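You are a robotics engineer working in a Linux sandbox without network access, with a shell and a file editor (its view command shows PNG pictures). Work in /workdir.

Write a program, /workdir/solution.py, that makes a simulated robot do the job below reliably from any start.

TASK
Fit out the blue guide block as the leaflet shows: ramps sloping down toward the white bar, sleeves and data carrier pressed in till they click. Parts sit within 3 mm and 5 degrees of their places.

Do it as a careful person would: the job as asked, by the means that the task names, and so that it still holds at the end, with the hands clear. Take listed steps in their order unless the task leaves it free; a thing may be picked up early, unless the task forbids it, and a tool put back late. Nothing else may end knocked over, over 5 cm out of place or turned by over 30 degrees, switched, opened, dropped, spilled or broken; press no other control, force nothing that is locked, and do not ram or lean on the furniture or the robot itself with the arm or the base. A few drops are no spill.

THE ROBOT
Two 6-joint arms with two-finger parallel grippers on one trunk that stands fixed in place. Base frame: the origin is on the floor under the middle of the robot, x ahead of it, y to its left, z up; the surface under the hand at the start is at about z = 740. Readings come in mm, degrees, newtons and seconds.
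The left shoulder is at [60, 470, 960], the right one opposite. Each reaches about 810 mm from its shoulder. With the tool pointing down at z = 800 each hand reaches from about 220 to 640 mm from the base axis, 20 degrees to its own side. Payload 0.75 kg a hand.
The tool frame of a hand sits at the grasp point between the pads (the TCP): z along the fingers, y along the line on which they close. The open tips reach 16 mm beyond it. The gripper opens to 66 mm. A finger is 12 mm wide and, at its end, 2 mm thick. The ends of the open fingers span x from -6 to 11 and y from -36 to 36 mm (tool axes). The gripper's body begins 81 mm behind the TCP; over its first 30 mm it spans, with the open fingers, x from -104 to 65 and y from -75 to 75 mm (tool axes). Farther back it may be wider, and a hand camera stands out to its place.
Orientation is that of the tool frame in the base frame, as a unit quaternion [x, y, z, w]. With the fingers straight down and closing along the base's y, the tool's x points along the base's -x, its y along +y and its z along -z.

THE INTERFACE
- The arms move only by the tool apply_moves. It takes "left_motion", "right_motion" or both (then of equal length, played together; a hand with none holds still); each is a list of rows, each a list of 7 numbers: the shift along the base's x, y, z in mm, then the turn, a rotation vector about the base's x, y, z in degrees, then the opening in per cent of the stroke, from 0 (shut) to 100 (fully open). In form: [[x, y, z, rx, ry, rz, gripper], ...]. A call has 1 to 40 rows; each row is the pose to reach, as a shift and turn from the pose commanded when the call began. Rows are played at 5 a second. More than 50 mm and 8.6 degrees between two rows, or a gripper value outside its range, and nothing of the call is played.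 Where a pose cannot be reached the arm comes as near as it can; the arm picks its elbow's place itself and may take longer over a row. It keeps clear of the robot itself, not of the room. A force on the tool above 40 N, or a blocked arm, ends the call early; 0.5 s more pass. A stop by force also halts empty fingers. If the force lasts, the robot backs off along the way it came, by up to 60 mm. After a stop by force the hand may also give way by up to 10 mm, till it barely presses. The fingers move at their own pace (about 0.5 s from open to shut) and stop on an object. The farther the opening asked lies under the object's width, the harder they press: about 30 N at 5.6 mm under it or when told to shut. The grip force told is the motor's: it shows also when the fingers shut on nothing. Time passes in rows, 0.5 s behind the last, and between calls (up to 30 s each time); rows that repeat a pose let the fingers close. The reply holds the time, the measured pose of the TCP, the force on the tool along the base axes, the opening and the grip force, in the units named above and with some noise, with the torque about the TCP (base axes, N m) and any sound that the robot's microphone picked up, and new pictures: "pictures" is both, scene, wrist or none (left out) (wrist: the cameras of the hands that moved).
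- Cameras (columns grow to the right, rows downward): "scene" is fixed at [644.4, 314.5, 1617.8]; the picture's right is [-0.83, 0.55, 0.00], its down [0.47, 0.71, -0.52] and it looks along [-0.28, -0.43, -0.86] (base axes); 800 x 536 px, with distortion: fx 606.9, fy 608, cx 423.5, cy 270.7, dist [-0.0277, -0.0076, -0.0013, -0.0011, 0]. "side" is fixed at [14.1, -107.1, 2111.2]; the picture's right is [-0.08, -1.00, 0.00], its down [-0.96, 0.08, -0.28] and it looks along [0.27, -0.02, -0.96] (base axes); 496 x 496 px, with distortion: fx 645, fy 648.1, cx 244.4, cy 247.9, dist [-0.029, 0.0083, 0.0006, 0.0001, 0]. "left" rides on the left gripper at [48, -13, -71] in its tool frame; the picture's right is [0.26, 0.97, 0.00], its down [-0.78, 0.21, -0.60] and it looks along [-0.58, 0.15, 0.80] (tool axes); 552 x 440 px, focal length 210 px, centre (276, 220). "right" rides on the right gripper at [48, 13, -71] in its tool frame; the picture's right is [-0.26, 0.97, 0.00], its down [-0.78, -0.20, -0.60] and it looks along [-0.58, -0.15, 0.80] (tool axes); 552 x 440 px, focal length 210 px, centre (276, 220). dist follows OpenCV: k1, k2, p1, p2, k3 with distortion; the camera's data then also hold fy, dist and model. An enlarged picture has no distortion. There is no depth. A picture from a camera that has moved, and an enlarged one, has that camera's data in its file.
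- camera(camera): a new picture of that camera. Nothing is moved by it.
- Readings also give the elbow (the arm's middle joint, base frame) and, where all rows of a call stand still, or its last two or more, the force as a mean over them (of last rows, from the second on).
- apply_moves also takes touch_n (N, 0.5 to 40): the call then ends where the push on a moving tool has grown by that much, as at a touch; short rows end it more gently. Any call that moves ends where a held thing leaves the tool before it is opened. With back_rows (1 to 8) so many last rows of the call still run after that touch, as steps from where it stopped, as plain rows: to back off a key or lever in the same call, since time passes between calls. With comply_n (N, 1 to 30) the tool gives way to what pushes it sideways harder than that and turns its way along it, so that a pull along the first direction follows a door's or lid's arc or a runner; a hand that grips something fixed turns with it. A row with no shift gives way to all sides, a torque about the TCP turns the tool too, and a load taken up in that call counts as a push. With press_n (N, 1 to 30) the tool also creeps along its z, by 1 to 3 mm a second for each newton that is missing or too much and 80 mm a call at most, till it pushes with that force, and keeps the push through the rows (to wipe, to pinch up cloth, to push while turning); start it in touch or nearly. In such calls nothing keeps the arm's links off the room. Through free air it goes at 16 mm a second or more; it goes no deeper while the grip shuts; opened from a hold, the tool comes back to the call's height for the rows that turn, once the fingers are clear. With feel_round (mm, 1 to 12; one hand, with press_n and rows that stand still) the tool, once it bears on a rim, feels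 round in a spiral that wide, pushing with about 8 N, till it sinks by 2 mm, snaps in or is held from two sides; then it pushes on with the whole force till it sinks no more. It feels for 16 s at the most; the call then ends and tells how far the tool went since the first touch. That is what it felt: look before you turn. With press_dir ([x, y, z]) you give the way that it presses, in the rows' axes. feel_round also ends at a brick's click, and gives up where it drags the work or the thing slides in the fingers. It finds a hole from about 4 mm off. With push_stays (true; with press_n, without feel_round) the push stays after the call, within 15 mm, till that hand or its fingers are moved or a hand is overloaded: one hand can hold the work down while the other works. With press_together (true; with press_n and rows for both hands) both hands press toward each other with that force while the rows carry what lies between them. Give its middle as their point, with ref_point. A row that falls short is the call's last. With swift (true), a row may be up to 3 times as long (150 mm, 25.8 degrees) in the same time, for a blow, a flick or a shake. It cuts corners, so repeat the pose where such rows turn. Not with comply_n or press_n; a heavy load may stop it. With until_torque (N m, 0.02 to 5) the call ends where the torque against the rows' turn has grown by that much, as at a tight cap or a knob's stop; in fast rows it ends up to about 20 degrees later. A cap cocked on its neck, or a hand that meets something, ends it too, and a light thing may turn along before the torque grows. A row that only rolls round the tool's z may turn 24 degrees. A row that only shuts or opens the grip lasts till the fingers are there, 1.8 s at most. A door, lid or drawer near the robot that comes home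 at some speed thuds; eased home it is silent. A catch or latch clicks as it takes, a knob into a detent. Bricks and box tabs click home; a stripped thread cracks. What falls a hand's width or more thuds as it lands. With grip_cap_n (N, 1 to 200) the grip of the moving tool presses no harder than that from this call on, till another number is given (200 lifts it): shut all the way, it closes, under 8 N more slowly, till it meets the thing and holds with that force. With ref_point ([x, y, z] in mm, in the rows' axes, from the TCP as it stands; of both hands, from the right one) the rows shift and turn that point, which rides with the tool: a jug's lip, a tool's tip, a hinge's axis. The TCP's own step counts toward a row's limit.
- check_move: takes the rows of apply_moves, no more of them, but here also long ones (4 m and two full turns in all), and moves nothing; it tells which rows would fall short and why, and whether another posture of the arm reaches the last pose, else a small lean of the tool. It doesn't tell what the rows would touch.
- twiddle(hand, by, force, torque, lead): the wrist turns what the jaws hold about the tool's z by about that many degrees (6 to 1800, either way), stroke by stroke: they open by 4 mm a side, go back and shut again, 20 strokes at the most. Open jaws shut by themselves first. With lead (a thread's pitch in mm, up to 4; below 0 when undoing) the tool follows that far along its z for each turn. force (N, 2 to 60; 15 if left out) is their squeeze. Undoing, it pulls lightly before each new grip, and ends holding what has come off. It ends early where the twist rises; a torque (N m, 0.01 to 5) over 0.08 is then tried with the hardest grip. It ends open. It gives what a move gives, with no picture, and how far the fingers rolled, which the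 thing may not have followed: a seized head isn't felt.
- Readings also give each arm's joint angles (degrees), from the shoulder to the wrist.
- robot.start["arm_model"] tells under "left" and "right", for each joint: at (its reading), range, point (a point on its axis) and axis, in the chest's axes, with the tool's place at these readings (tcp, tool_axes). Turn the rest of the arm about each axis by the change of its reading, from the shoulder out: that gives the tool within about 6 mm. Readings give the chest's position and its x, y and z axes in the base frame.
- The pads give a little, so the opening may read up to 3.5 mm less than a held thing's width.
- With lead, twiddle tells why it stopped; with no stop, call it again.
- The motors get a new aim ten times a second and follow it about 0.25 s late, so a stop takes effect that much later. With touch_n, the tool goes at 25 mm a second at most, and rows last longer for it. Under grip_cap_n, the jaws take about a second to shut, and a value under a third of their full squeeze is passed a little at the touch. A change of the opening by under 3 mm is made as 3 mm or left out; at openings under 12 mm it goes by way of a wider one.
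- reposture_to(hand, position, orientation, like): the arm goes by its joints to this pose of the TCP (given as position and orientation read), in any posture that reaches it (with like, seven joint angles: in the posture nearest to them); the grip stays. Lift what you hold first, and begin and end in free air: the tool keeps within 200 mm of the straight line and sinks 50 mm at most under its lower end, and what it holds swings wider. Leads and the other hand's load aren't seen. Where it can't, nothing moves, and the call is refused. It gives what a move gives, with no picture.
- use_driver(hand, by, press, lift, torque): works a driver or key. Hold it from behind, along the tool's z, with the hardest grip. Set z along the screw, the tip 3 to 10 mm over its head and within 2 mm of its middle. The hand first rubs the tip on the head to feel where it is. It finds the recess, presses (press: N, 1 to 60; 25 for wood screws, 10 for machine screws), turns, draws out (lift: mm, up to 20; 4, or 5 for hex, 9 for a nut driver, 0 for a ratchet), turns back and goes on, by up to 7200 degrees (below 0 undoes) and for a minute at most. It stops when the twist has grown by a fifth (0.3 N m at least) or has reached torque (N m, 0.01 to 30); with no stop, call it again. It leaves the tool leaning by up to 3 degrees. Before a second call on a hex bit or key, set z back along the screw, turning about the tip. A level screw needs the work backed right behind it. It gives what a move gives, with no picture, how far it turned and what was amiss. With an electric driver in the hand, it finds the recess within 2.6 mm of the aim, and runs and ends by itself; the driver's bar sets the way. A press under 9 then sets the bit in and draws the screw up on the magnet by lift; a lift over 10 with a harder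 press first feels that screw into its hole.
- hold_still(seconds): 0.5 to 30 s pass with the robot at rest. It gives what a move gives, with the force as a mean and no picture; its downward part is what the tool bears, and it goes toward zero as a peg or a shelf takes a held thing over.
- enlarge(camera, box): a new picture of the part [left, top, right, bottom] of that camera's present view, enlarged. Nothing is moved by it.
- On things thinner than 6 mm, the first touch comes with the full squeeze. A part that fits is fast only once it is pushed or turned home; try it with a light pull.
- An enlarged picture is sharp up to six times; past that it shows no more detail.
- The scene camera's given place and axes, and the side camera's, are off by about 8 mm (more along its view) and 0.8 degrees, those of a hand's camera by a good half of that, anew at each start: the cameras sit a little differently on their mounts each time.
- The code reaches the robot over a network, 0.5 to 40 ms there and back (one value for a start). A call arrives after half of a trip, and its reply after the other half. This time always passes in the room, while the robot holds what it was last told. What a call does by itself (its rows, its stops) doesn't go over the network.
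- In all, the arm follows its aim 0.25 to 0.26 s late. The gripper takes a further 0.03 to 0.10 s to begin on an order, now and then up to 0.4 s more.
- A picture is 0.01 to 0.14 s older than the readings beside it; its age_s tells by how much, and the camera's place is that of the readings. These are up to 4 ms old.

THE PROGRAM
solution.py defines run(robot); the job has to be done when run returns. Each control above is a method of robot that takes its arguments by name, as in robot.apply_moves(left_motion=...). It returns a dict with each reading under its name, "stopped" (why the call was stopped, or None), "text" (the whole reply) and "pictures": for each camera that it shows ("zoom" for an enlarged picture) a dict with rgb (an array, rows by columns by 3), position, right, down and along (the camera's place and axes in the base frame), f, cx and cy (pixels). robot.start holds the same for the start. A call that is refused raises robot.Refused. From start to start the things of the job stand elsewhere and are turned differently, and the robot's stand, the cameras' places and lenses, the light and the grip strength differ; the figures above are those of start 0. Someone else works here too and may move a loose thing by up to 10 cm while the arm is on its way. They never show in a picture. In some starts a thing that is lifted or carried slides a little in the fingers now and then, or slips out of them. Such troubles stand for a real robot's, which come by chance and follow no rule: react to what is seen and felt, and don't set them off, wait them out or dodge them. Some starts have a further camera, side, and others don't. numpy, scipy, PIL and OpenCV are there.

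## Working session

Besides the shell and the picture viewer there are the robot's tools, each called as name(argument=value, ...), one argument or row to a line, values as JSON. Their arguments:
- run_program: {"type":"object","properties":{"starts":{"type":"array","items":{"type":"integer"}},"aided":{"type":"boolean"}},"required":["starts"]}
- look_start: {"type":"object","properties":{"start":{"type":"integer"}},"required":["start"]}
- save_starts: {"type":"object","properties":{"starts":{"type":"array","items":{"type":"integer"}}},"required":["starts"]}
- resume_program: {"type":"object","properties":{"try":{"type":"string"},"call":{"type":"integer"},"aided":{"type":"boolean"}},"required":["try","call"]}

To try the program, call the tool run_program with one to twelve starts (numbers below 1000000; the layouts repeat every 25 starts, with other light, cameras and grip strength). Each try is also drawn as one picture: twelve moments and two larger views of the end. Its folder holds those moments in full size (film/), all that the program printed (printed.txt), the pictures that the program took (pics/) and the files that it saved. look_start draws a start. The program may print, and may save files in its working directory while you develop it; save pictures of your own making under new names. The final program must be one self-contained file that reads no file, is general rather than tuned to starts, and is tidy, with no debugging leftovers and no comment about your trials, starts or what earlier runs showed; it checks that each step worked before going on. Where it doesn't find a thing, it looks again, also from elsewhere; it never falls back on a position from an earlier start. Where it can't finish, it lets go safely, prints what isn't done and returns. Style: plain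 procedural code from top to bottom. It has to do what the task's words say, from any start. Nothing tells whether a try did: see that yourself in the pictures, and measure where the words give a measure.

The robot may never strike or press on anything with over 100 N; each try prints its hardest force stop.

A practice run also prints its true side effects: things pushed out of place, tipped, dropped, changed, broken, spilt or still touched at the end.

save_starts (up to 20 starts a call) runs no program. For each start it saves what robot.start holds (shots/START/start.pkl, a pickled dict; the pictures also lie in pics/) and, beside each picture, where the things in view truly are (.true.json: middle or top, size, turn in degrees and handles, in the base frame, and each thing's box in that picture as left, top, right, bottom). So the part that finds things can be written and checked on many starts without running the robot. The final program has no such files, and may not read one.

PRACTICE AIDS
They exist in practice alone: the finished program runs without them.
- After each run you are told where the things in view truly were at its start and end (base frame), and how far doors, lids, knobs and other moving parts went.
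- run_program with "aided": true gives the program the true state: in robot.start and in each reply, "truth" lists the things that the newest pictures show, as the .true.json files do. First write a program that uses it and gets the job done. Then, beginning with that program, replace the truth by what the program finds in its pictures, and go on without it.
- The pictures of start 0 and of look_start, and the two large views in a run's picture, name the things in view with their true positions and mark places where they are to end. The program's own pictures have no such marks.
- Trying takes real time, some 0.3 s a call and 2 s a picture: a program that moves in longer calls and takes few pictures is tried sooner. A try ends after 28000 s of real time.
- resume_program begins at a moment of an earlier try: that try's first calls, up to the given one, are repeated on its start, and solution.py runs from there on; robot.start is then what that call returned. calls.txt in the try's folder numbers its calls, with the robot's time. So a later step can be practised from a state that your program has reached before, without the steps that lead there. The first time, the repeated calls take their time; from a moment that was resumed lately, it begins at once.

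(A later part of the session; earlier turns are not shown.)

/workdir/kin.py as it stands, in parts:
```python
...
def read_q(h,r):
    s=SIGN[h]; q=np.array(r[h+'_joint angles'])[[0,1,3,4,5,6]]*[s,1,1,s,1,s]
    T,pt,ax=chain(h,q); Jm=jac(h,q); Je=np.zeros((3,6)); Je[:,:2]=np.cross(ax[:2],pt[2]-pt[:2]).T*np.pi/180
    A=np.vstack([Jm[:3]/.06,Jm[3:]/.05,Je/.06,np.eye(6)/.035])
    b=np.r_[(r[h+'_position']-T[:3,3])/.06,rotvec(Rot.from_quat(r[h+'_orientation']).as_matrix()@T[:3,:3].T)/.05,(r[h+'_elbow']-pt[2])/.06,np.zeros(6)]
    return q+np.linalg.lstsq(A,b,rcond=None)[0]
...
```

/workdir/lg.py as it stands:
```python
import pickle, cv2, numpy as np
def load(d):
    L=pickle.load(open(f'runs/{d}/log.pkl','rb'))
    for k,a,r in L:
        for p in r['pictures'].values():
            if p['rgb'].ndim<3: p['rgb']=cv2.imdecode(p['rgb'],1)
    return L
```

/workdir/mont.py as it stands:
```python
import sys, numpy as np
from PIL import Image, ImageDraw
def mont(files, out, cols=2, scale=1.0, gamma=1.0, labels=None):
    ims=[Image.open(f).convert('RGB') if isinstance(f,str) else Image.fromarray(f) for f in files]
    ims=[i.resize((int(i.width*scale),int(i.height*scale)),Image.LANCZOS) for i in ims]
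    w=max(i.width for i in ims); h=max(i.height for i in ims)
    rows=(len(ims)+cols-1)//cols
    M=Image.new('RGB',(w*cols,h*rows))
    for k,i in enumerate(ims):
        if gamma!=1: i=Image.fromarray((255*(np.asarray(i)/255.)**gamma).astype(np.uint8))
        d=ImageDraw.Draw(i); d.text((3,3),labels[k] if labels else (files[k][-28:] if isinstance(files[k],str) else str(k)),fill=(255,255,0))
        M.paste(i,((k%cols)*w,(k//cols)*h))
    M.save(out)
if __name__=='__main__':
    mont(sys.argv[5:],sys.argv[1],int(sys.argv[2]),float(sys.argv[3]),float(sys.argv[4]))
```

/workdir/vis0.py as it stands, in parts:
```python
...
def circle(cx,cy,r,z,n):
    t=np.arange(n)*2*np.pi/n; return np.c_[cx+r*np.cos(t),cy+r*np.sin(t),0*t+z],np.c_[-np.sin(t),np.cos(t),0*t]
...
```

```bash
mkdir -p /workdir/src; cd /workdir; cat > src/a_base.py <<'E'
import cv2
import numpy as np
from scipy.spatial import ConvexHull
from scipy.spatial.transform import Rotation

# ---------------------------------------------------------------- poses (mm, degrees)

UP = np.array([0.0, 0.0, 1.0])


def turn(axis, angle):
    c, s = np.cos(np.radians(angle)), np.sin(np.radians(angle))
    return np.array({"x": [[1, 0, 0], [0, c, -s], [0, s, c]],
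                     "y": [[c, 0, s], [0, 1, 0], [-s, 0, c]],
                     "z": [[c, -s, 0], [s, c, 0], [0, 0, 1]]}[axis])


def pose(rotation=np.eye(3), place=(0, 0, 0)):
    T = np.eye(4)
    T[:3, :3], T[:3, 3] = rotation, place
    return T


def shift(x, y, z):
    return pose(place=(x, y, z))


def inverse(T):
    return pose(T[:3, :3].T, -T[:3, :3].T @ T[:3, 3])


def carry(T, points):
    return np.asarray(points, float) @ T[:3, :3].T + T[:3, 3]


def unit(v):
    return v / (np.linalg.norm(v, axis=-1, keepdims=True) + 1e-12)


def rotation_vector(R):
    return Rotation.from_matrix(R).as_rotvec(degrees=True)


def nudge(step):
    """The pose of a six-vector: a shift, then a rotation vector."""
    return pose(Rotation.from_rotvec(step[3:], degrees=True).as_matrix(), step[:3])


def gap(A, B):
    """The six-vector that leads from pose A to pose B, in A's axes."""
    D = inverse(A) @ B
    return np.r_[D[:3, 3], rotation_vector(D[:3, :3])]


def heading(v):
    return np.degrees(np.arctan2(v[1], v[0]))


def angle_between(a, b):
    return np.degrees(np.arccos(np.clip(unit(a) @ unit(b), -1, 1)))


E
cat > src/b_shapes.py <<'E'
# ---------------------------------------------------------------- shapes
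# A shape has convex "hulls" (planes, for hiding and for clearance) and edge samples (for fitting).
# A sample is: point, tangent, outward direction, the normals of its two faces, sharp or not, and
# the colour by which its inside exceeds its outside (zero: any change).

TABLE_Z, BLOCK_Z = 740.0, 825.0
ANY, BLUER, DARKER, WHITER, YELLOWER = (0, 0, 0), (-.7, 0, .7), (0, -.7, -.7), (1, 0, 0), (.5, .3, -.8)


def box(x0, x1, y0, y1, z0, z1):
    return np.array([[x, y, z] for x in (x0, x1) for y in (y0, y1) for z in (z0, z1)], float)


def ring(radius, z, count=48):
    a = np.arange(count) * 2 * np.pi / count
    return np.c_[radius * np.cos(a), radius * np.sin(a), np.full(count, z)]


def lathe(*profile):
    return np.vstack([ring(radius, z) for radius, z in profile])


def prism(half_width, *profile):
    return np.array([[x, y, z] for x, z in profile for y in (-half_width, half_width)], float)


def hull_planes(corners):
    return np.unique(ConvexHull(corners).equations.round(6), axis=0)


def line_samples(a, b, out, faces, sharp, colour, step):
    length = np.linalg.norm(b - a)
    count = max(1, int(length / step))
    return [np.r_[a + (b - a) * (i + .5) / count, (b - a) / length, out, *faces, sharp, colour]
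            for i in range(count)]


def hull_samples(corners, colour, step):
    """Outlines and creases of a convex piece. The two creases of a narrow chamfer count as outline only."""
    hull, samples = ConvexHull(corners), []
    for i, neighbours in enumerate(hull.neighbors):
        for k, j in enumerate(neighbours):
            n, m = hull.equations[i, :3], hull.equations[j, :3]
            if i < j and n @ m < .9999:
                a, b = corners[np.delete(hull.simplices[i], k)]
                samples += line_samples(a, b, unit(n + m), (n, m), n @ m < .5, colour, step)
    return samples


def mark_samples(outline, colour, step):
    """A figure on a top face, its outline given anticlockwise."""
    return [s for a, b in zip(outline, np.roll(outline, -1, 0))
            for s in line_samples(a, b, np.cross(unit(b - a), UP), (UP, UP), True, colour, step)]


def rim_samples(outline, chamfer, colour, step):
    """The chamfered mouth of a hole: its lower edge, or the upper one where that hides it."""
    samples = []
    for a, b in zip(outline, np.roll(outline, -1, 0)):
        out = np.cross(unit(b - a), UP)
        slope = unit(UP - out)
        samples += line_samples(a - chamfer * UP, b - chamfer * UP, out, (slope, slope), True, colour, step)
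        samples += line_samples(a + chamfer * out, b + chamfer * out, out, (UP, slope), False, colour, step)
    return samples


def shape(pieces, colour=ANY, marks=(), step=2.0):
    samples = [s for piece in pieces for s in hull_samples(piece, colour, step)] + list(marks)
    return {"corners": np.vstack(pieces), "hulls": [hull_planes(piece) for piece in pieces],
            "edges": np.array(samples)}


def rectangle(x, y, half_x, half_y):
    return np.array([[-1, -1, 0], [1, -1, 0], [1, 1, 0], [-1, 1, 0]]) * [half_x, half_y, 0] + [x, y, 0]


# The block's frame: origin in the middle of its top, the white bar toward -x.
CORNER_HOLES = [(x, y) for x in (-160, 160) for y in (-68, 68)]
POCKETS = [(x, y) for x in (-78, 78) for y in (-32, 32)]
BLOCK = shape([box(-190, 190, -83, 83, -18, 0)], BLUER, step=4, marks=(
    mark_samples(rectangle(-176, 0, 7, 50), WHITER, 3)
    + mark_samples(np.array([[-124.6, -66, 0], [-104.6, -73, 0], [-104.6, -59, 0]]), WHITER, 3)
    + rim_samples(ring(14.5, 0, 36), 1, DARKER, 3)
    + [s for x, y in POCKETS for s in rim_samples(rectangle(x, y, 23.8, 8.8), 1, DARKER, 2.5)]
    + [s for x, y in CORNER_HOLES for s in rim_samples(ring(7.8, 0, 24) + [x, y, 0], 1, DARKER, 3)]))

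# A part's frame: origin in the middle of its foot, z up; a ramp slopes down toward -x.
SHAPES = {
    "carrier": shape([lathe((17, 22), (18, 21), (18, 14)), lathe((14, 14), (14, 1), (13, 0))], YELLOWER),
    "ramp": shape([prism(8.5, (-23.5, 0), (23.5, 0), (23.5, 37), (22.5, 38), (2, 38), (-23.5, 28))], DARKER),
    "flat": shape([prism(8.5, (-23.5, 0), (23.5, 0), (23.5, 36), (21.5, 38), (-21.5, 38), (-23.5, 36))]),
    "sleeve": shape([lathe((11.2, 27), (12, 26.2), (12, 19)), lathe((7.5, 19), (7.5, 1), (6.5, 0))],
                    marks=rim_samples(ring(4.3, 27, 24), .5, ANY, 2)),
}

E
cat > src/d_fit.py <<'E'
# ---------------------------------------------------------------- fitting shapes to pictures
# A view is a picture with its lens and its camera's pose ("eye"); "covers" are the (pose, hulls)
# of whatever may stand in the way.


def pixels(view, points):
    """Pixel places and camera-frame places of points of the world."""
    local = carry(inverse(view["eye"]), points)
    return local[..., :2] / np.maximum(local[..., 2:], 1.0) * view["f"] + view["centre"], local


def in_picture(view, points, border=3):
    uv, local = pixels(view, points)
    size = np.array(view["rgb"].shape[1::-1])
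    return (local[..., 2] > 15) & ((uv > border) & (uv < size - 1 - border)).all(-1)


def blurred(view, sigma):
    sigma = max(.7, 2 ** (round(2 * np.log2(sigma)) / 2))
    if sigma not in view["blurs"]:
        view["blurs"][sigma] = cv2.GaussianBlur(view["rgb"].astype(np.float32), (0, 0), sigma)
    return view["blurs"][sigma]


def colours_at(image, uv):
    uv = np.asarray(uv, np.float32)
    grid = uv.reshape(len(uv), -1, 2)
    found = cv2.remap(image, grid[..., 0], grid[..., 1], cv2.INTER_LINEAR, borderMode=cv2.BORDER_REPLICATE)
    return found.reshape(uv.shape[:-1] + image.shape[2:])


def hidden(points, eye, covers, margin):
    """Which points have one of the covers, grown by margin, between them and the eye."""
    result = np.zeros(len(points), bool)
    for T, hulls in covers:
        start, end = carry(inverse(T), points), carry(inverse(T), eye)
        for planes in hulls:
            a = start @ planes[:, :3].T + planes[:, 3] - margin
            b = end @ planes[:, :3].T + planes[:, 3] - margin
            t = a / np.where(abs(a - b) < 1e-9, 1e-9, a - b)
            enter, leave = np.where(a > 0, t, 0).max(1), np.where(b > 0, t, 1).min(1)
            result |= (enter < leave) & ~((a > 0) & (b > 0)).any(1)
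    return result


def visible_edges(view, model, T, covers):
    """The edge samples of a model at pose T that the view shows: point, tangent, outward, colour, outline."""
    edges, eye = model["edges"], view["eye"][:3, 3]
    sight = unit(carry(inverse(T), eye) - edges[:, :3])
    first, second = (sight * edges[:, 9:12]).sum(1), (sight * edges[:, 12:15]).sum(1)
    outline = (first > 0) != (second > 0)
    keep = outline | ((edges[:, 15] > 0) & (np.minimum(first, second) > .03))
    keep &= abs((sight * edges[:, 3:6]).sum(1)) < .97
    keep[keep] = in_picture(view, carry(T, edges[keep, :3]))
    points = carry(T, edges[keep, :3])
    own = [(T, model["hulls"])] if len(model["hulls"]) > 1 else []
    keep[keep] = ~hidden(points, eye, covers, 1.0) & ~hidden(points, eye, own, -.1)
    edges, outline = edges[keep], outline[keep]
    crease = ~outline & (abs(edges[:, 9:12] - edges[:, 12:15]).sum(1) > 0)
    return edges[:, :3], edges[:, 3:6], edges[:, 6:9], edges[:, 16:19] * ~crease[:, None], ~crease


def edge_geometry(view, T, points, tangents, outward):
    """Pixel places, tangents and outward normals of edge samples, and how a nudge of T moves them."""
    uv, local = pixels(view, carry(T, points))
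    along = unit(pixels(view, carry(T, points + .1 * tangents))[0] - uv)
    normal = along[:, ::-1] * [-1, 1]
    normal *= np.where(((pixels(view, carry(T, points + .1 * outward))[0] - uv) * normal).sum(1) < 0, -1, 1)[:, None]
    pull = np.c_[normal, -(normal * local[:, :2]).sum(1) / local[:, 2]] * view["f"] / local[:, 2:]
    pull = pull @ view["eye"][:3, :3].T @ T[:3, :3]
    return uv, along, normal, np.c_[pull, np.radians(np.cross(points, pull))]


def contrast(change, colour):
    """How strongly a change of colour (inside minus outside) is the one that is looked for."""
    signed = (change * colour).sum(-1)
    return np.where(abs(colour).sum(-1) > 0, np.maximum(signed, 0), np.linalg.norm(change, axis=-1))


def edge_candidates(view, uv, along, normal, colour, reach):
    """For each sample the offsets of the three best edges within reach pixels, and their strengths (0 to 1)."""
    step = max(.5, reach / 10)
    s = np.arange(-round(reach / step) - 3, round(reach / step) + 4) * step
    image = blurred(view, 1.2 * step)
    line = uv[:, None] + normal[:, None] * s[:, None]
    profile = sum(colours_at(image, line + k * step * along[:, None]) for k in (-4, -2, 0, 2, 4)) / 5
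    response = contrast(profile[:, :-4] - profile[:, 4:], colour[:, None])
    before, here, after = response[:, :-2], response[:, 1:-1], response[:, 2:]
    peaks = np.where((here > before) & (here >= after), here, 0)
    best = np.argsort(-peaks, axis=1)[:, :3]
    before, here, after, peaks = (np.take_along_axis(v, best, 1) for v in (before, here, after, peaks))
    offsets = s[3:-3][best] + step * np.clip(.5 * (before - after) / np.minimum(before - 2 * here + after, -1e-6), -1, 1)
    floor = .045 * view["level"] + 1.2 * view["grain"] / max(1, step)
    return offsets, peaks ** 2 / (peaks ** 2 + floor ** 2) * np.sqrt(peaks / (peaks[:, :1] + 1e-6))


def fit(view, model, guess, spread, covers=(), reach=10.0, prior=None):
    """Fit a model's pose to the edges of a view.

    spread is the uncertainty of the prior pose (six values or a covariance, in the model's axes),
    reach how many pixels the edges may be off. Gives the pose, the information that the picture
    holds about it, and which share of the visible outline was found there.
    """
    prior = guess if prior is None else prior
    spread = np.asarray(spread, float)
    stiffness = np.linalg.inv(spread) if spread.ndim == 2 else np.diag(spread ** -2)
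    T, result = guess, {"pose": guess, "info": np.zeros((6, 6)), "share": 0.0, "count": 0}
    while True:
        points, tangents, outward, colour, outline = visible_edges(view, model, T, covers)
        if len(points) < 8:
            return dict(result, share=0.0, count=0)
        uv, along, normal, rates = edge_geometry(view, T, points, tangents, outward)
        offsets, strength = edge_candidates(view, uv, along, normal, colour, reach)
        scale = np.linalg.norm(rates[:, :3], axis=1)
        finest = np.hypot(.35, .06 * scale)
        step, drawn = np.zeros(6), gap(T, prior)
        for width in (.6, .45, .35, .28, .22, .22):
            sigma = np.maximum(finest, width * reach)[:, None]
            miss = offsets - (rates @ step)[:, None]
            belief = strength * np.exp(-.5 * (miss / sigma) ** 2)
            belief /= belief.sum(1, keepdims=True) + .15
            weight = belief.sum(1) / sigma[:, 0] ** 2 * np.where(outline, .25, .1)
            target = (belief * offsets).sum(1) / (belief.sum(1) + 1e-9)
            info = (rates.T * weight) @ rates
            step = np.linalg.solve(info + stiffness, (rates.T * weight) @ target + stiffness @ drawn)
        T = T @ nudge(step)
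        close = (strength * (abs(miss) < np.maximum(2.2 * finest, .25 * reach)[:, None])).max(1)
        result = {"pose": T, "info": info, "share": close[outline].mean() if outline.any() else 0.0,
                  "count": int(close.sum()), "dbg": (uv, normal, points, (belief * miss).sum(1) / (belief.sum(1) + 1e-9) / scale, close, colour)}
        if reach <= 2.0:
            return result
        reach = max(2.0, reach * .65)


def make_view(picture, eye):
    rgb = picture["rgb"]
    rough = rgb[::2, 1:, 1].astype(float) - rgb[::2, :-1, 1]
    return {"rgb": rgb, "eye": eye, "f": picture["f"], "centre": np.array([picture["cx"], picture["cy"]]) - .5,
            "blurs": {}, "level": np.percentile(rgb[::4, ::4].max(-1), 70),
            "grain": np.minimum(abs(rough), 12).mean()}


def given_eye(picture):
    u, _, v = np.linalg.svd(np.array([picture["right"], picture["down"], picture["along"]]).T)
    return pose(u @ v, picture["position"])

E
cat > dv.py <<'E'
import pickle, json
import kin
from lg import load
from mont import mont
for f in ('a_base','b_shapes','d_fit'): exec(open(f'/workdir/src/{f}.py').read())
np.set_printoptions(precision=2,suppress=True,linewidth=200)
def show(view,fits,k=1,gamma=.7,crop=None):
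    im=cv2.resize((255*(view['rgb']/255.)**gamma).astype(np.uint8),None,fx=k,fy=k,interpolation=cv2.INTER_CUBIC); allu=[]
    for f in fits:
        if 'dbg' not in f: continue
        for u,c in zip((f['dbg'][0]+.5)*k-.5,f['dbg'][4]):
            cv2.circle(im,(int(u[0]*8),int(u[1]*8)),7,(int(255*(1-c)),int(255*c),0),-1,cv2.LINE_AA,3); allu.append(u)
    if crop and allu:
        c=np.mean(allu,0); im=cv2.getRectSubPix(im,(crop,crop),(float(c[0]),float(c[1])))
    return im
def truthB(r):
    th=[t for t in r['truth'] if t['name']=='guide block'][0]; return pose(turn('z',th['yaw']),[*th['centre'][:2],825])
E
cat > t9.py <<'E'
from dv import *
import time
def first_fit(v,B):
    best=None
    for a in(-4,0,4):
        for b in(-4,0,4):
            E=v['eye']; G=E@pose(turn('x',a)@turn('y',b))@inverse(E)@B
            f=fit(v,BLOCK,G,[30,30,30,6,6,6],reach=14)
            if best is None or f['count']>best['count']: best=f
    return fit(v,BLOCK,best['pose'],[30,30,30,6,6,6],reach=3)
if __name__=='__main__':
  L=load('006_start5'); B=truthB(L[0][2]); ims=[]; rows=[]
  for i,(k,a,r) in enumerate(L):
    if k=='zoom' and L[i-1][1]['tag']=='hole':
        p=L[i-1][2]['pictures'][a['c']]; v=make_view(p,given_eye(p)); t=time.time(); f=first_fit(v,B); t=time.time()-t
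        p=r['pictures']['zoom']; vz=make_view(p,v['eye']); fz=fit(vz,BLOCK,f['pose'],np.linalg.inv(f['info']+np.eye(6)*1e-3),reach=5)
        print(i,f['share'].round(2),f['count'],fz['share'].round(2),gap(f['pose'],fz['pose']),np.sqrt(np.diag(np.linalg.inv(f['info']))),v['level'],v['grain'].round(1),round(t,1))
        ims+=[show(v,[f]),show(vz,[fz])]; rows+=[f,fz]
  mont(ims[:6]+ims[-6:],'my/a.png',4,.85)
  for z in (0,1):
    P,R,C,col=[np.concatenate([f['dbg'][j] for f in rows[z::2]]) for j in(2,3,4,5)]
    ax,ay=abs(P[:,0]),abs(P[:,1]); rim=(col[:,1]<0)
    for n,m in dict(endx=(ax>189.9)&(P[:,2]==0),sidey=(ay>82.9)&(P[:,2]==0),low=P[:,2]<-17,bar=(col[:,0]==1)&(ax>160),tri=(col[:,0]==1)&(ax<160),bore_in=rim&(ax<20)&(P[:,2]<0),bore_out=rim&(ax<20)&(P[:,2]==0),hole_in=rim&(ax>140)&(P[:,2]<0),hole_out=rim&(ax>140)&(P[:,2]==0),
       pl_in=rim&(ax>40)&(ax<110)&(abs(ax-78)<23.7)&(P[:,2]<0),pl_out=rim&(ax>40)&(ax<110)&(abs(ax-78)<23.7)&(P[:,2]==0),pe_in=rim&(ax>40)&(ax<110)&(abs(ax-78)>23.7)&(P[:,2]<0),pe_out=rim&(ax>40)&(ax<110)&(abs(ax-78)>23.7)&(P[:,2]==0)).items():
        g=m&(C>.3)
        if g.any(): print(z,n,m.sum(),g.sum(),np.percentile(R[g],[25,50,75]))
E
time python3 t9.py
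```

```text
5 0.61 317 0.59 [-0.06  0.04 -0.02 -0.02 -0.   -0.  ] [0.07 0.07 0.06 0.06 0.03 0.04] 109.0 1.4 0.2
7 0.65 316 0.57 [-0.14 -0.01  0.06 -0.03  0.02 -0.03] [0.12 0.08 0.07 0.07 0.03 0.05] 111.0 1.5 0.2
9 0.66 492 0.43 [ 0.05  0.1  -0.05  0.01 -0.01 -0.02] [0.1  0.08 0.08 0.06 0.03 0.03] 106.0 1.6 0.3
11 0.61 383 0.62 [ 0.04 -0.02 -0.03  0.04 -0.    0.03] [0.09 0.09 0.08 0.07 0.03 0.04] 98.0 1.5 0.3
13 0.6 471 0.45 [ 0.18  0.03 -0.11  0.08 -0.02 -0.  ] [0.14 0.13 0.09 0.07 0.04 0.05] 121.0 1.6 0.3
66 0.49 253 0.74 [-0.15  0.03  0.09 -0.11 -0.02  0.01] [0.11 0.06 0.13 0.09 0.06 0.03] 119.0 2.0 0.2
68 0.63 254 0.73 [-0.08  0.05  0.05 -0.04 -0.06 -0.05] [0.11 0.12 0.13 0.09 0.06 0.06] 126.0 2.0 0.2
70 0.41 210 0.71 [0.05 0.01 0.01 0.11 0.02 0.01] [0.11 0.11 0.11 0.08 0.05 0.06] 118.0 2.0 0.2
72 0.4 154 0.45 [-0.13  0.02 -0.07 -0.03 -0.09 -0.03] [0.13 0.18 0.31 0.16 0.12 0.08] 113.0 1.9 0.2
74 0.66 188 0.59 [ 0.    0.04 -0.08  0.06 -0.02  0.01] [0.1  0.25 0.29 0.1  0.13 0.09] 108.0 1.9 0.1
76 0.46 211 0.51 [-0.02  0.2  -0.11  0.04  0.02  0.01] [0.09 0.2  0.13 0.1  0.07 0.08] 106.0 1.9 0.2
78 0.53 262 0.33 [-0.03  0.03  0.08 -0.    0.01 -0.02] [0.1  0.04 0.08 0.07 0.04 0.03] 124.0 2.1 0.3
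80 0.65 245 0.37 [ 0.05  0.02  0.04 -0.05  0.01  0.01] [0.08 0.05 0.08 0.09 0.04 0.05] 112.0 2.0 0.3
82 0.54 219 0.51 [ 0.17  0.15 -0.14  0.2   0.09  0.03] [0.1  0.1  0.1  0.09 0.04 0.04] 119.0 2.1 0.2
0 endx 648 465 [-0.2  -0.08  0.04]
0 sidey 1641 1038 [-0.27 -0.12 -0.02]
0 low 510 194 [-0.12  0.03  0.1 ]
0 bar 346 155 [0.02 0.2  0.28]
0 tri 108 70 [0.02 0.08 0.22]
0 bore_in 369 162 [0.08 0.21 0.35]
0 bore_out 95 62 [-0.17 -0.08  0.05]
0 hole_in 564 263 [-0.13  0.05  0.27]
0 hole_out 227 132 [-0.21  0.05  0.41]
0 pl_in 1440 1002 [-0.03  0.08  0.27]
0 pl_out 302 213 [-0.19 -0.11  0.02]
0 pe_in 491 328 [-0.05  0.1   0.22]
0 pe_out 161 111 [-0.23 -0.13  0.02]
1 endx 121 118 [-0.05  0.    0.04]
1 sidey 209 172 [-0.05 -0.01  0.04]
1 low 159 52 [-0.09 -0.03  0.02]
1 bar 88 57 [0.07 0.09 0.11]
1 tri 50 28 [0.04 0.06 0.13]
1 bore_in 143 35 [-0.01  0.1   0.15]
1 bore_out 25 21 [0.05 0.12 0.18]
1 hole_in 140 61 [-0.01  0.05  0.11]
1 hole_out 3 3 [0.07 0.08 0.09]
1 pl_in 335 234 [0.03 0.07 0.12]
1 pl_out 68 50 [0.01 0.02 0.05]
1 pe_in 145 79 [0.01 0.06 0.13]
1 pe_out 19 9 [0.08 0.09 0.1 ]
real	0m6.582s
user	0m6.310s
sys	0m0.288s
```

View /workdir/my/a.png

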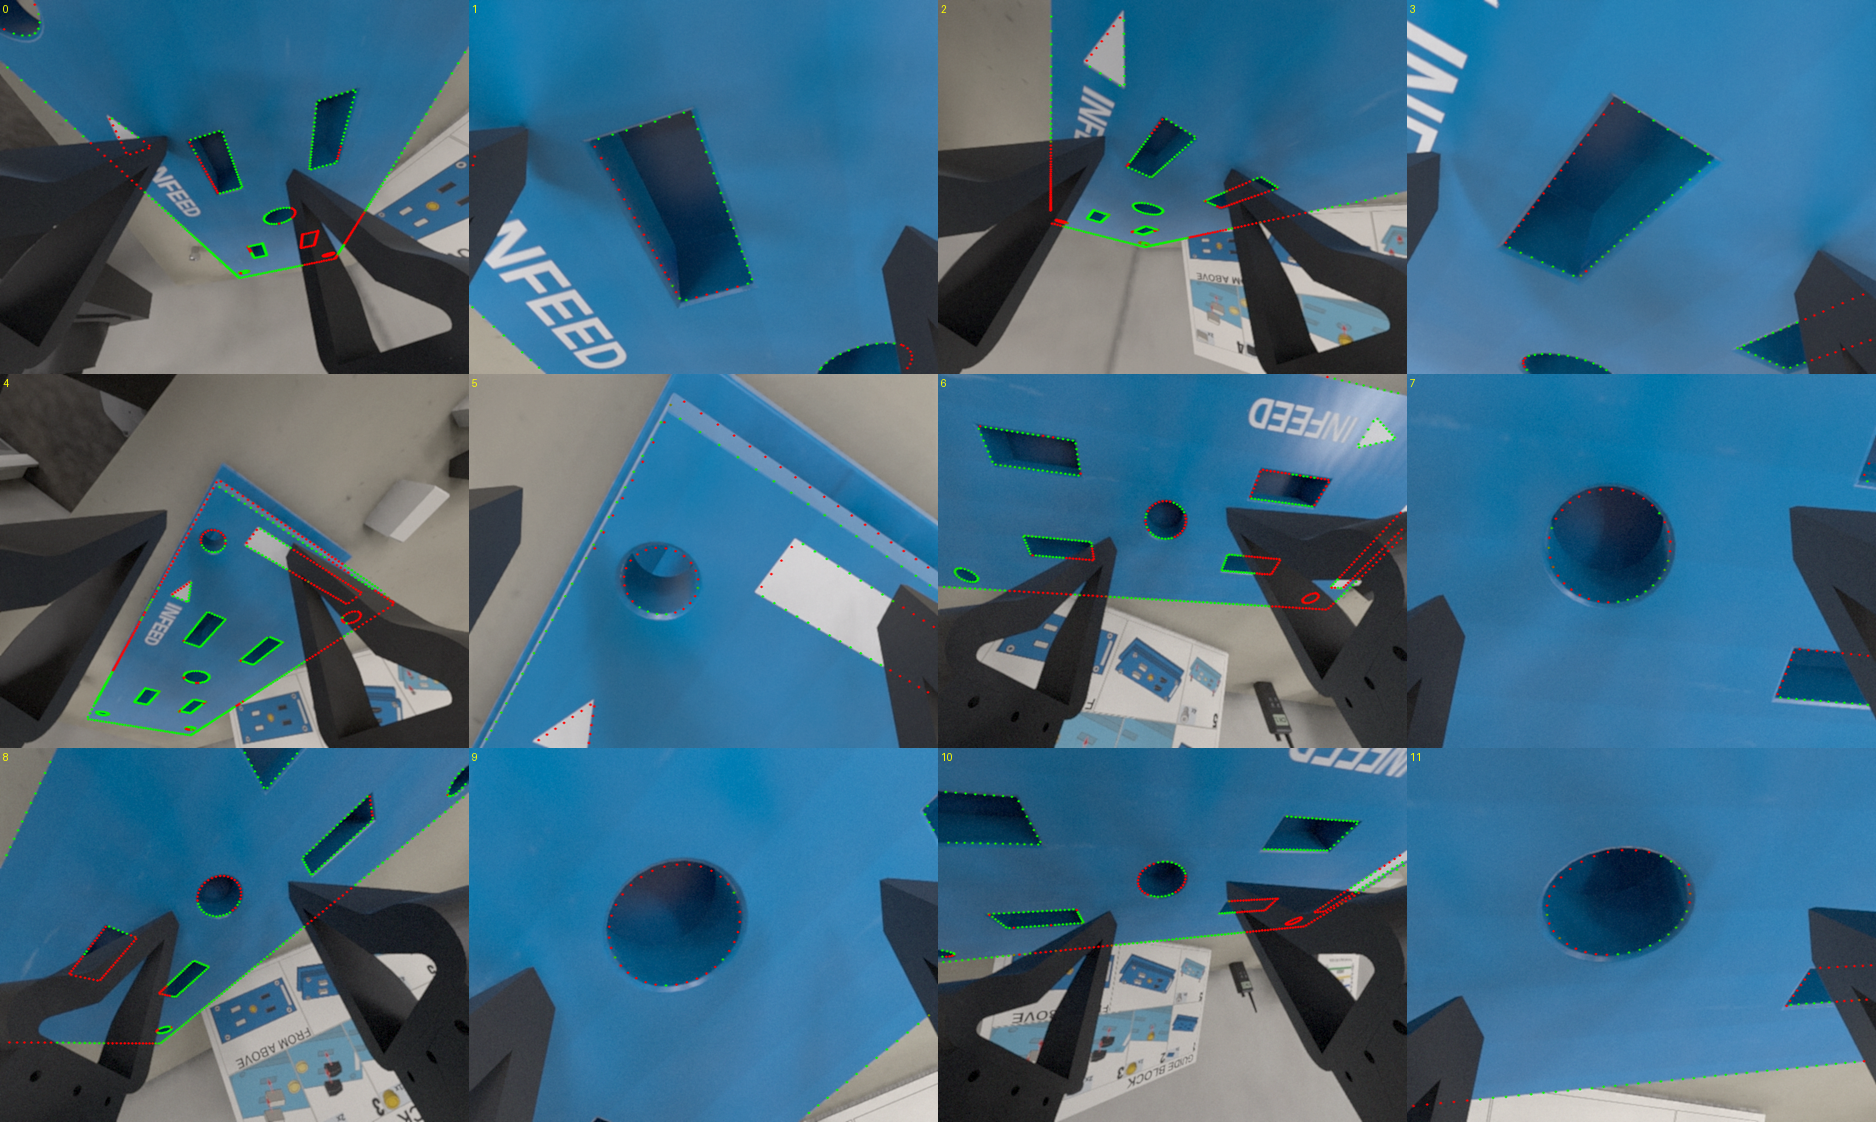

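```bash
cd /workdir; ls; ls runs; cat kin.py; echo ------; cat exlib.py; echo -----; cat lg.py; echo ----; cat mont.py; echo; echo ----; cat dv.py
```

```text
dv.py
exlib.py
kin.py
lg.py
mont.py
my
pics
runs
shots
solution.py
src
start0
t1.py
t2.py
t3.py
t4.py
t5.py
t6.py
t7.py
t8.py
t9.py
vis0.py
002_start0
003_start0
004_start0
004_start10
004_start3
005_start0
005_start10
005_start3
006_start5
import numpy as np, pickle, time, cv2
from scipy.spatial.transform import Rotation as Rot
np.set_printoptions(precision=2,suppress=True,linewidth=200)
SIGN={'left':-1.0,'right':1.0}
UPPER=np.array([59.55,0,300.]); FORE=300.; HAND=199.7
def rx(a): c,s=np.cos(np.radians(a)),np.sin(np.radians(a)); return np.array([[1,0,0],[0,c,-s],[0,s,c]])
def ry(a): c,s=np.cos(np.radians(a)),np.sin(np.radians(a)); return np.array([[c,0,s],[0,1,0],[-s,0,c]])
def rz(a): c,s=np.cos(np.radians(a)),np.sin(np.radians(a)); return np.array([[c,-s,0],[s,c,0],[0,0,1]])
def pose(R,p):
    T=np.eye(4); T[:3,:3]=R; T[:3,3]=p; return T
def shoulder(h): return np.array([60,-470*SIGN[h],960.])
def chain(h,q):
    R1=rz(q[0]); R2=R1@ry(q[1]); R3=R2@ry(q[2]); R4=R3@rz(q[3]); R5=R4@ry(q[4]); R6=R5@rz(q[5])
    s=shoulder(h); e=s+R2@UPPER; w=e+R3[:,2]*FORE; t=w+R6[:,2]*HAND
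    return pose(R6,t), np.array([s,s,e,w,w,w]), np.array([R1[:,2],R1[:,1],R2[:,1],R3[:,2],R4[:,1],R5[:,2]])
def fk(h,q): return chain(h,q)[0]
def jac(h,q):
    T,pt,ax=chain(h,q); return np.vstack([np.cross(ax,T[:3,3]-pt).T*np.pi/180,ax.T])
def ik(h,T):
    w=T[:3,3]-HAND*T[:3,2]-shoulder(h); r=np.hypot(w[0],w[1]); d=np.linalg.norm(w); u=np.linalg.norm(UPPER)
    if d>=u+FORE: return None
    bend=np.arccos((d*d-u*u-FORE**2)/(2*u*FORE)); off=np.arctan2(UPPER[0],UPPER[2])
    q=np.degrees([np.arctan2(w[1],w[0]),np.arctan2(r,w[2])-np.arctan2(FORE*np.sin(bend),u+FORE*np.cos(bend))-off,bend+off])
    W=(rz(q[0])@ry(q[1]+q[2])).T@T[:3,:3]
    return np.r_[q,np.degrees([np.arctan2(W[1,2],W[0,2]),np.arccos(W[2,2]),np.arctan2(W[2,1],-W[2,0])])]
def rotvec(R): return Rot.from_matrix(R).as_rotvec(degrees=True)
def read_q(h,r):
    s=SIGN[h]; q=np.array(r[h+'_joint angles'])[[0,1,3,4,5,6]]*[s,1,1,s,1,s]
    T,pt,ax=chain(h,q); Jm=jac(h,q); Je=np.zeros((3,6)); Je[:,:2]=np.cross(ax[:2],pt[2]-pt[:2]).T*np.pi/180
    A=np.vstack([Jm[:3]/.06,Jm[3:]/.05,Je/.06,np.eye(6)/.035])
    b=np.r_[(r[h+'_position']-T[:3,3])/.06,rotvec(Rot.from_quat(r[h+'_orientation']).as_matrix()@T[:3,:3].T)/.05,(r[h+'_elbow']-pt[2])/.06,np.zeros(6)]
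    return q+np.linalg.lstsq(A,b,rcond=None)[0]
def tool_R(az,tilt,roll=0): return rz(az)@ry(180-tilt)@rz(roll)
def radial(h,p,tilt,roll=0,daz=0):
    d=np.array(p)-shoulder(h); return pose(tool_R(np.degrees(np.arctan2(d[1],d[0]))+daz,tilt,roll),p)
------
LOG=[]; QC={}; G={}
def rec(kind,args,r):
    d={k:v for k,v in r.items() if k not in('pictures',)}
    d['pictures']={c:{k:(v if k!='rgb' else cv2.imencode('.png',v)[1]) for k,v in p.items()} for c,p in r.get('pictures',{}).items()}
    LOG.append((kind,args,d)); return r
def dump(): pickle.dump(LOG,open('log.pkl','wb'))
def init(robot):
    rec('start',None,robot.start)
    for h in SIGN: QC[h]=read_q(h,robot.start); G[h]=100
def play(robot,h,qs,g=None,tag='',**kw):
    if g is not None: G[h]=g
    T0=fk(h,QC[h]); rows=[]
    for q in qs:
        T=fk(h,q); rows.append([float(x) for x in [*(T[:3,3]-T0[:3,3]),*rotvec(T[:3,:3]@T0[:3,:3].T),G[h]]])
    r=robot.apply_moves(**{h+'_motion':rows},**kw); QC[h]=np.array(qs[-1],float)
    rec('move',dict(h=h,qs=np.array(qs),g=G[h],kw=kw,tag=tag),r)
    if r['stopped']: print('STOP',len(LOG)-1,r['stopped'])
    return r
def goq(robot,h,q,hold=1,**kw):
    q0=QC[h]; n=int(max(1,np.ceil(np.abs((q-q0)/[3,3,4,5,5,6]).max()*1.4)))
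    if n>38:
        play(robot,h,[q0+(q-q0)*(i+1)/n for i in range(n//2)]); return goq(robot,h,q,hold,**kw)
    return play(robot,h,[q0+(q-q0)*(i+1)/n for i in range(n)]+[q]*hold,**kw)
def go(robot,h,p,tilt=0,roll=0,daz=0,**kw): return goq(robot,h,ik(h,radial(h,p,tilt,roll,daz)),**kw)
def zoom(robot,c,box): return rec('zoom',dict(c=c,box=box),robot.enlarge(camera=c,box=[float(b) for b in box]))
def cam(robot,c): return rec('cam',dict(c=c),robot.camera(camera=c))
def zoom_at(robot,pic,c,X,k):
    v=np.array([pic['right'],pic['down'],pic['along']])@(np.array(X)-pic['position']); u=v[:2]/v[2]*pic['f']+[pic['cx'],pic['cy']]
    H,W=pic['rgb'].shape[:2]; hw=np.array([W,H])/2/k; u=np.clip(u,hw,[W,H]-hw)
    return zoom(robot,c,[*(u-hw),*(u+hw)])
def sync(robot,h,q):
    T=fk(h,q); r=robot.reposture_to(hand=h,position=T[:3,3].tolist(),orientation=Rot.from_matrix(T[:3,:3]).as_quat().tolist())
    QC[h]=np.array(q,float); rec('sync',dict(h=h,q=q),r); print('sync',h,read_q(h,r)-q,r['stopped'],r['clock']); return r
def run(robot):
    import traceback
    try: main(robot)
    except Exception as e: traceback.print_exc()
    dump()
-----
import pickle, cv2, numpy as np
def load(d):
    L=pickle.load(open(f'runs/{d}/log.pkl','rb'))
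    for k,a,r in L:
        for p in r['pictures'].values():
            if p['rgb'].ndim<3: p['rgb']=cv2.imdecode(p['rgb'],1)
    return L
----
import sys, numpy as np
from PIL import Image, ImageDraw
def mont(files, out, cols=2, scale=1.0, gamma=1.0, labels=None):
    ims=[Image.open(f).convert('RGB') if isinstance(f,str) else Image.fromarray(f) for f in files]
    ims=[i.resize((int(i.width*scale),int(i.height*scale)),Image.LANCZOS) for i in ims]
    w=max(i.width for i in ims); h=max(i.height for i in ims)
    rows=(len(ims)+cols-1)//cols
    M=Image.new('RGB',(w*cols,h*rows))
    for k,i in enumerate(ims):
        if gamma!=1: i=Image.fromarray((255*(np.asarray(i)/255.)**gamma).astype(np.uint8))
        d=ImageDraw.Draw(i); d.text((3,3),labels[k] if labels else (files[k][-28:] if isinstance(files[k],str) else str(k)),fill=(255,255,0))
        M.paste(i,((k%cols)*w,(k//cols)*h))
    M.save(out)
if __name__=='__main__':
    mont(sys.argv[5:],sys.argv[1],int(sys.argv[2]),float(sys.argv[3]),float(sys.argv[4]))

----
import pickle, json
import kin
from lg import load
from mont import mont
for f in ('a_base','b_shapes','d_fit'): exec(open(f'/workdir/src/{f}.py').read())
np.set_printoptions(precision=2,suppress=True,linewidth=200)
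def show(view,fits,k=1,gamma=.7,crop=None):
    im=cv2.resize((255*(view['rgb']/255.)**gamma).astype(np.uint8),None,fx=k,fy=k,interpolation=cv2.INTER_CUBIC); allu=[]
    for f in fits:
        if 'dbg' not in f: continue
        for u,c in zip((f['dbg'][0]+.5)*k-.5,f['dbg'][4]):
            cv2.circle(im,(int(u[0]*8),int(u[1]*8)),7,(int(255*(1-c)),int(255*c),0),-1,cv2.LINE_AA,3); allu.append(u)
    if crop and allu:
        c=np.mean(allu,0); im=cv2.getRectSubPix(im,(crop,crop),(float(c[0]),float(c[1])))
    return im
def truthB(r):
    th=[t for t in r['truth'] if t['name']=='guide block'][0]; return pose(turn('z',th['yaw']),[*th['centre'][:2],825])
```

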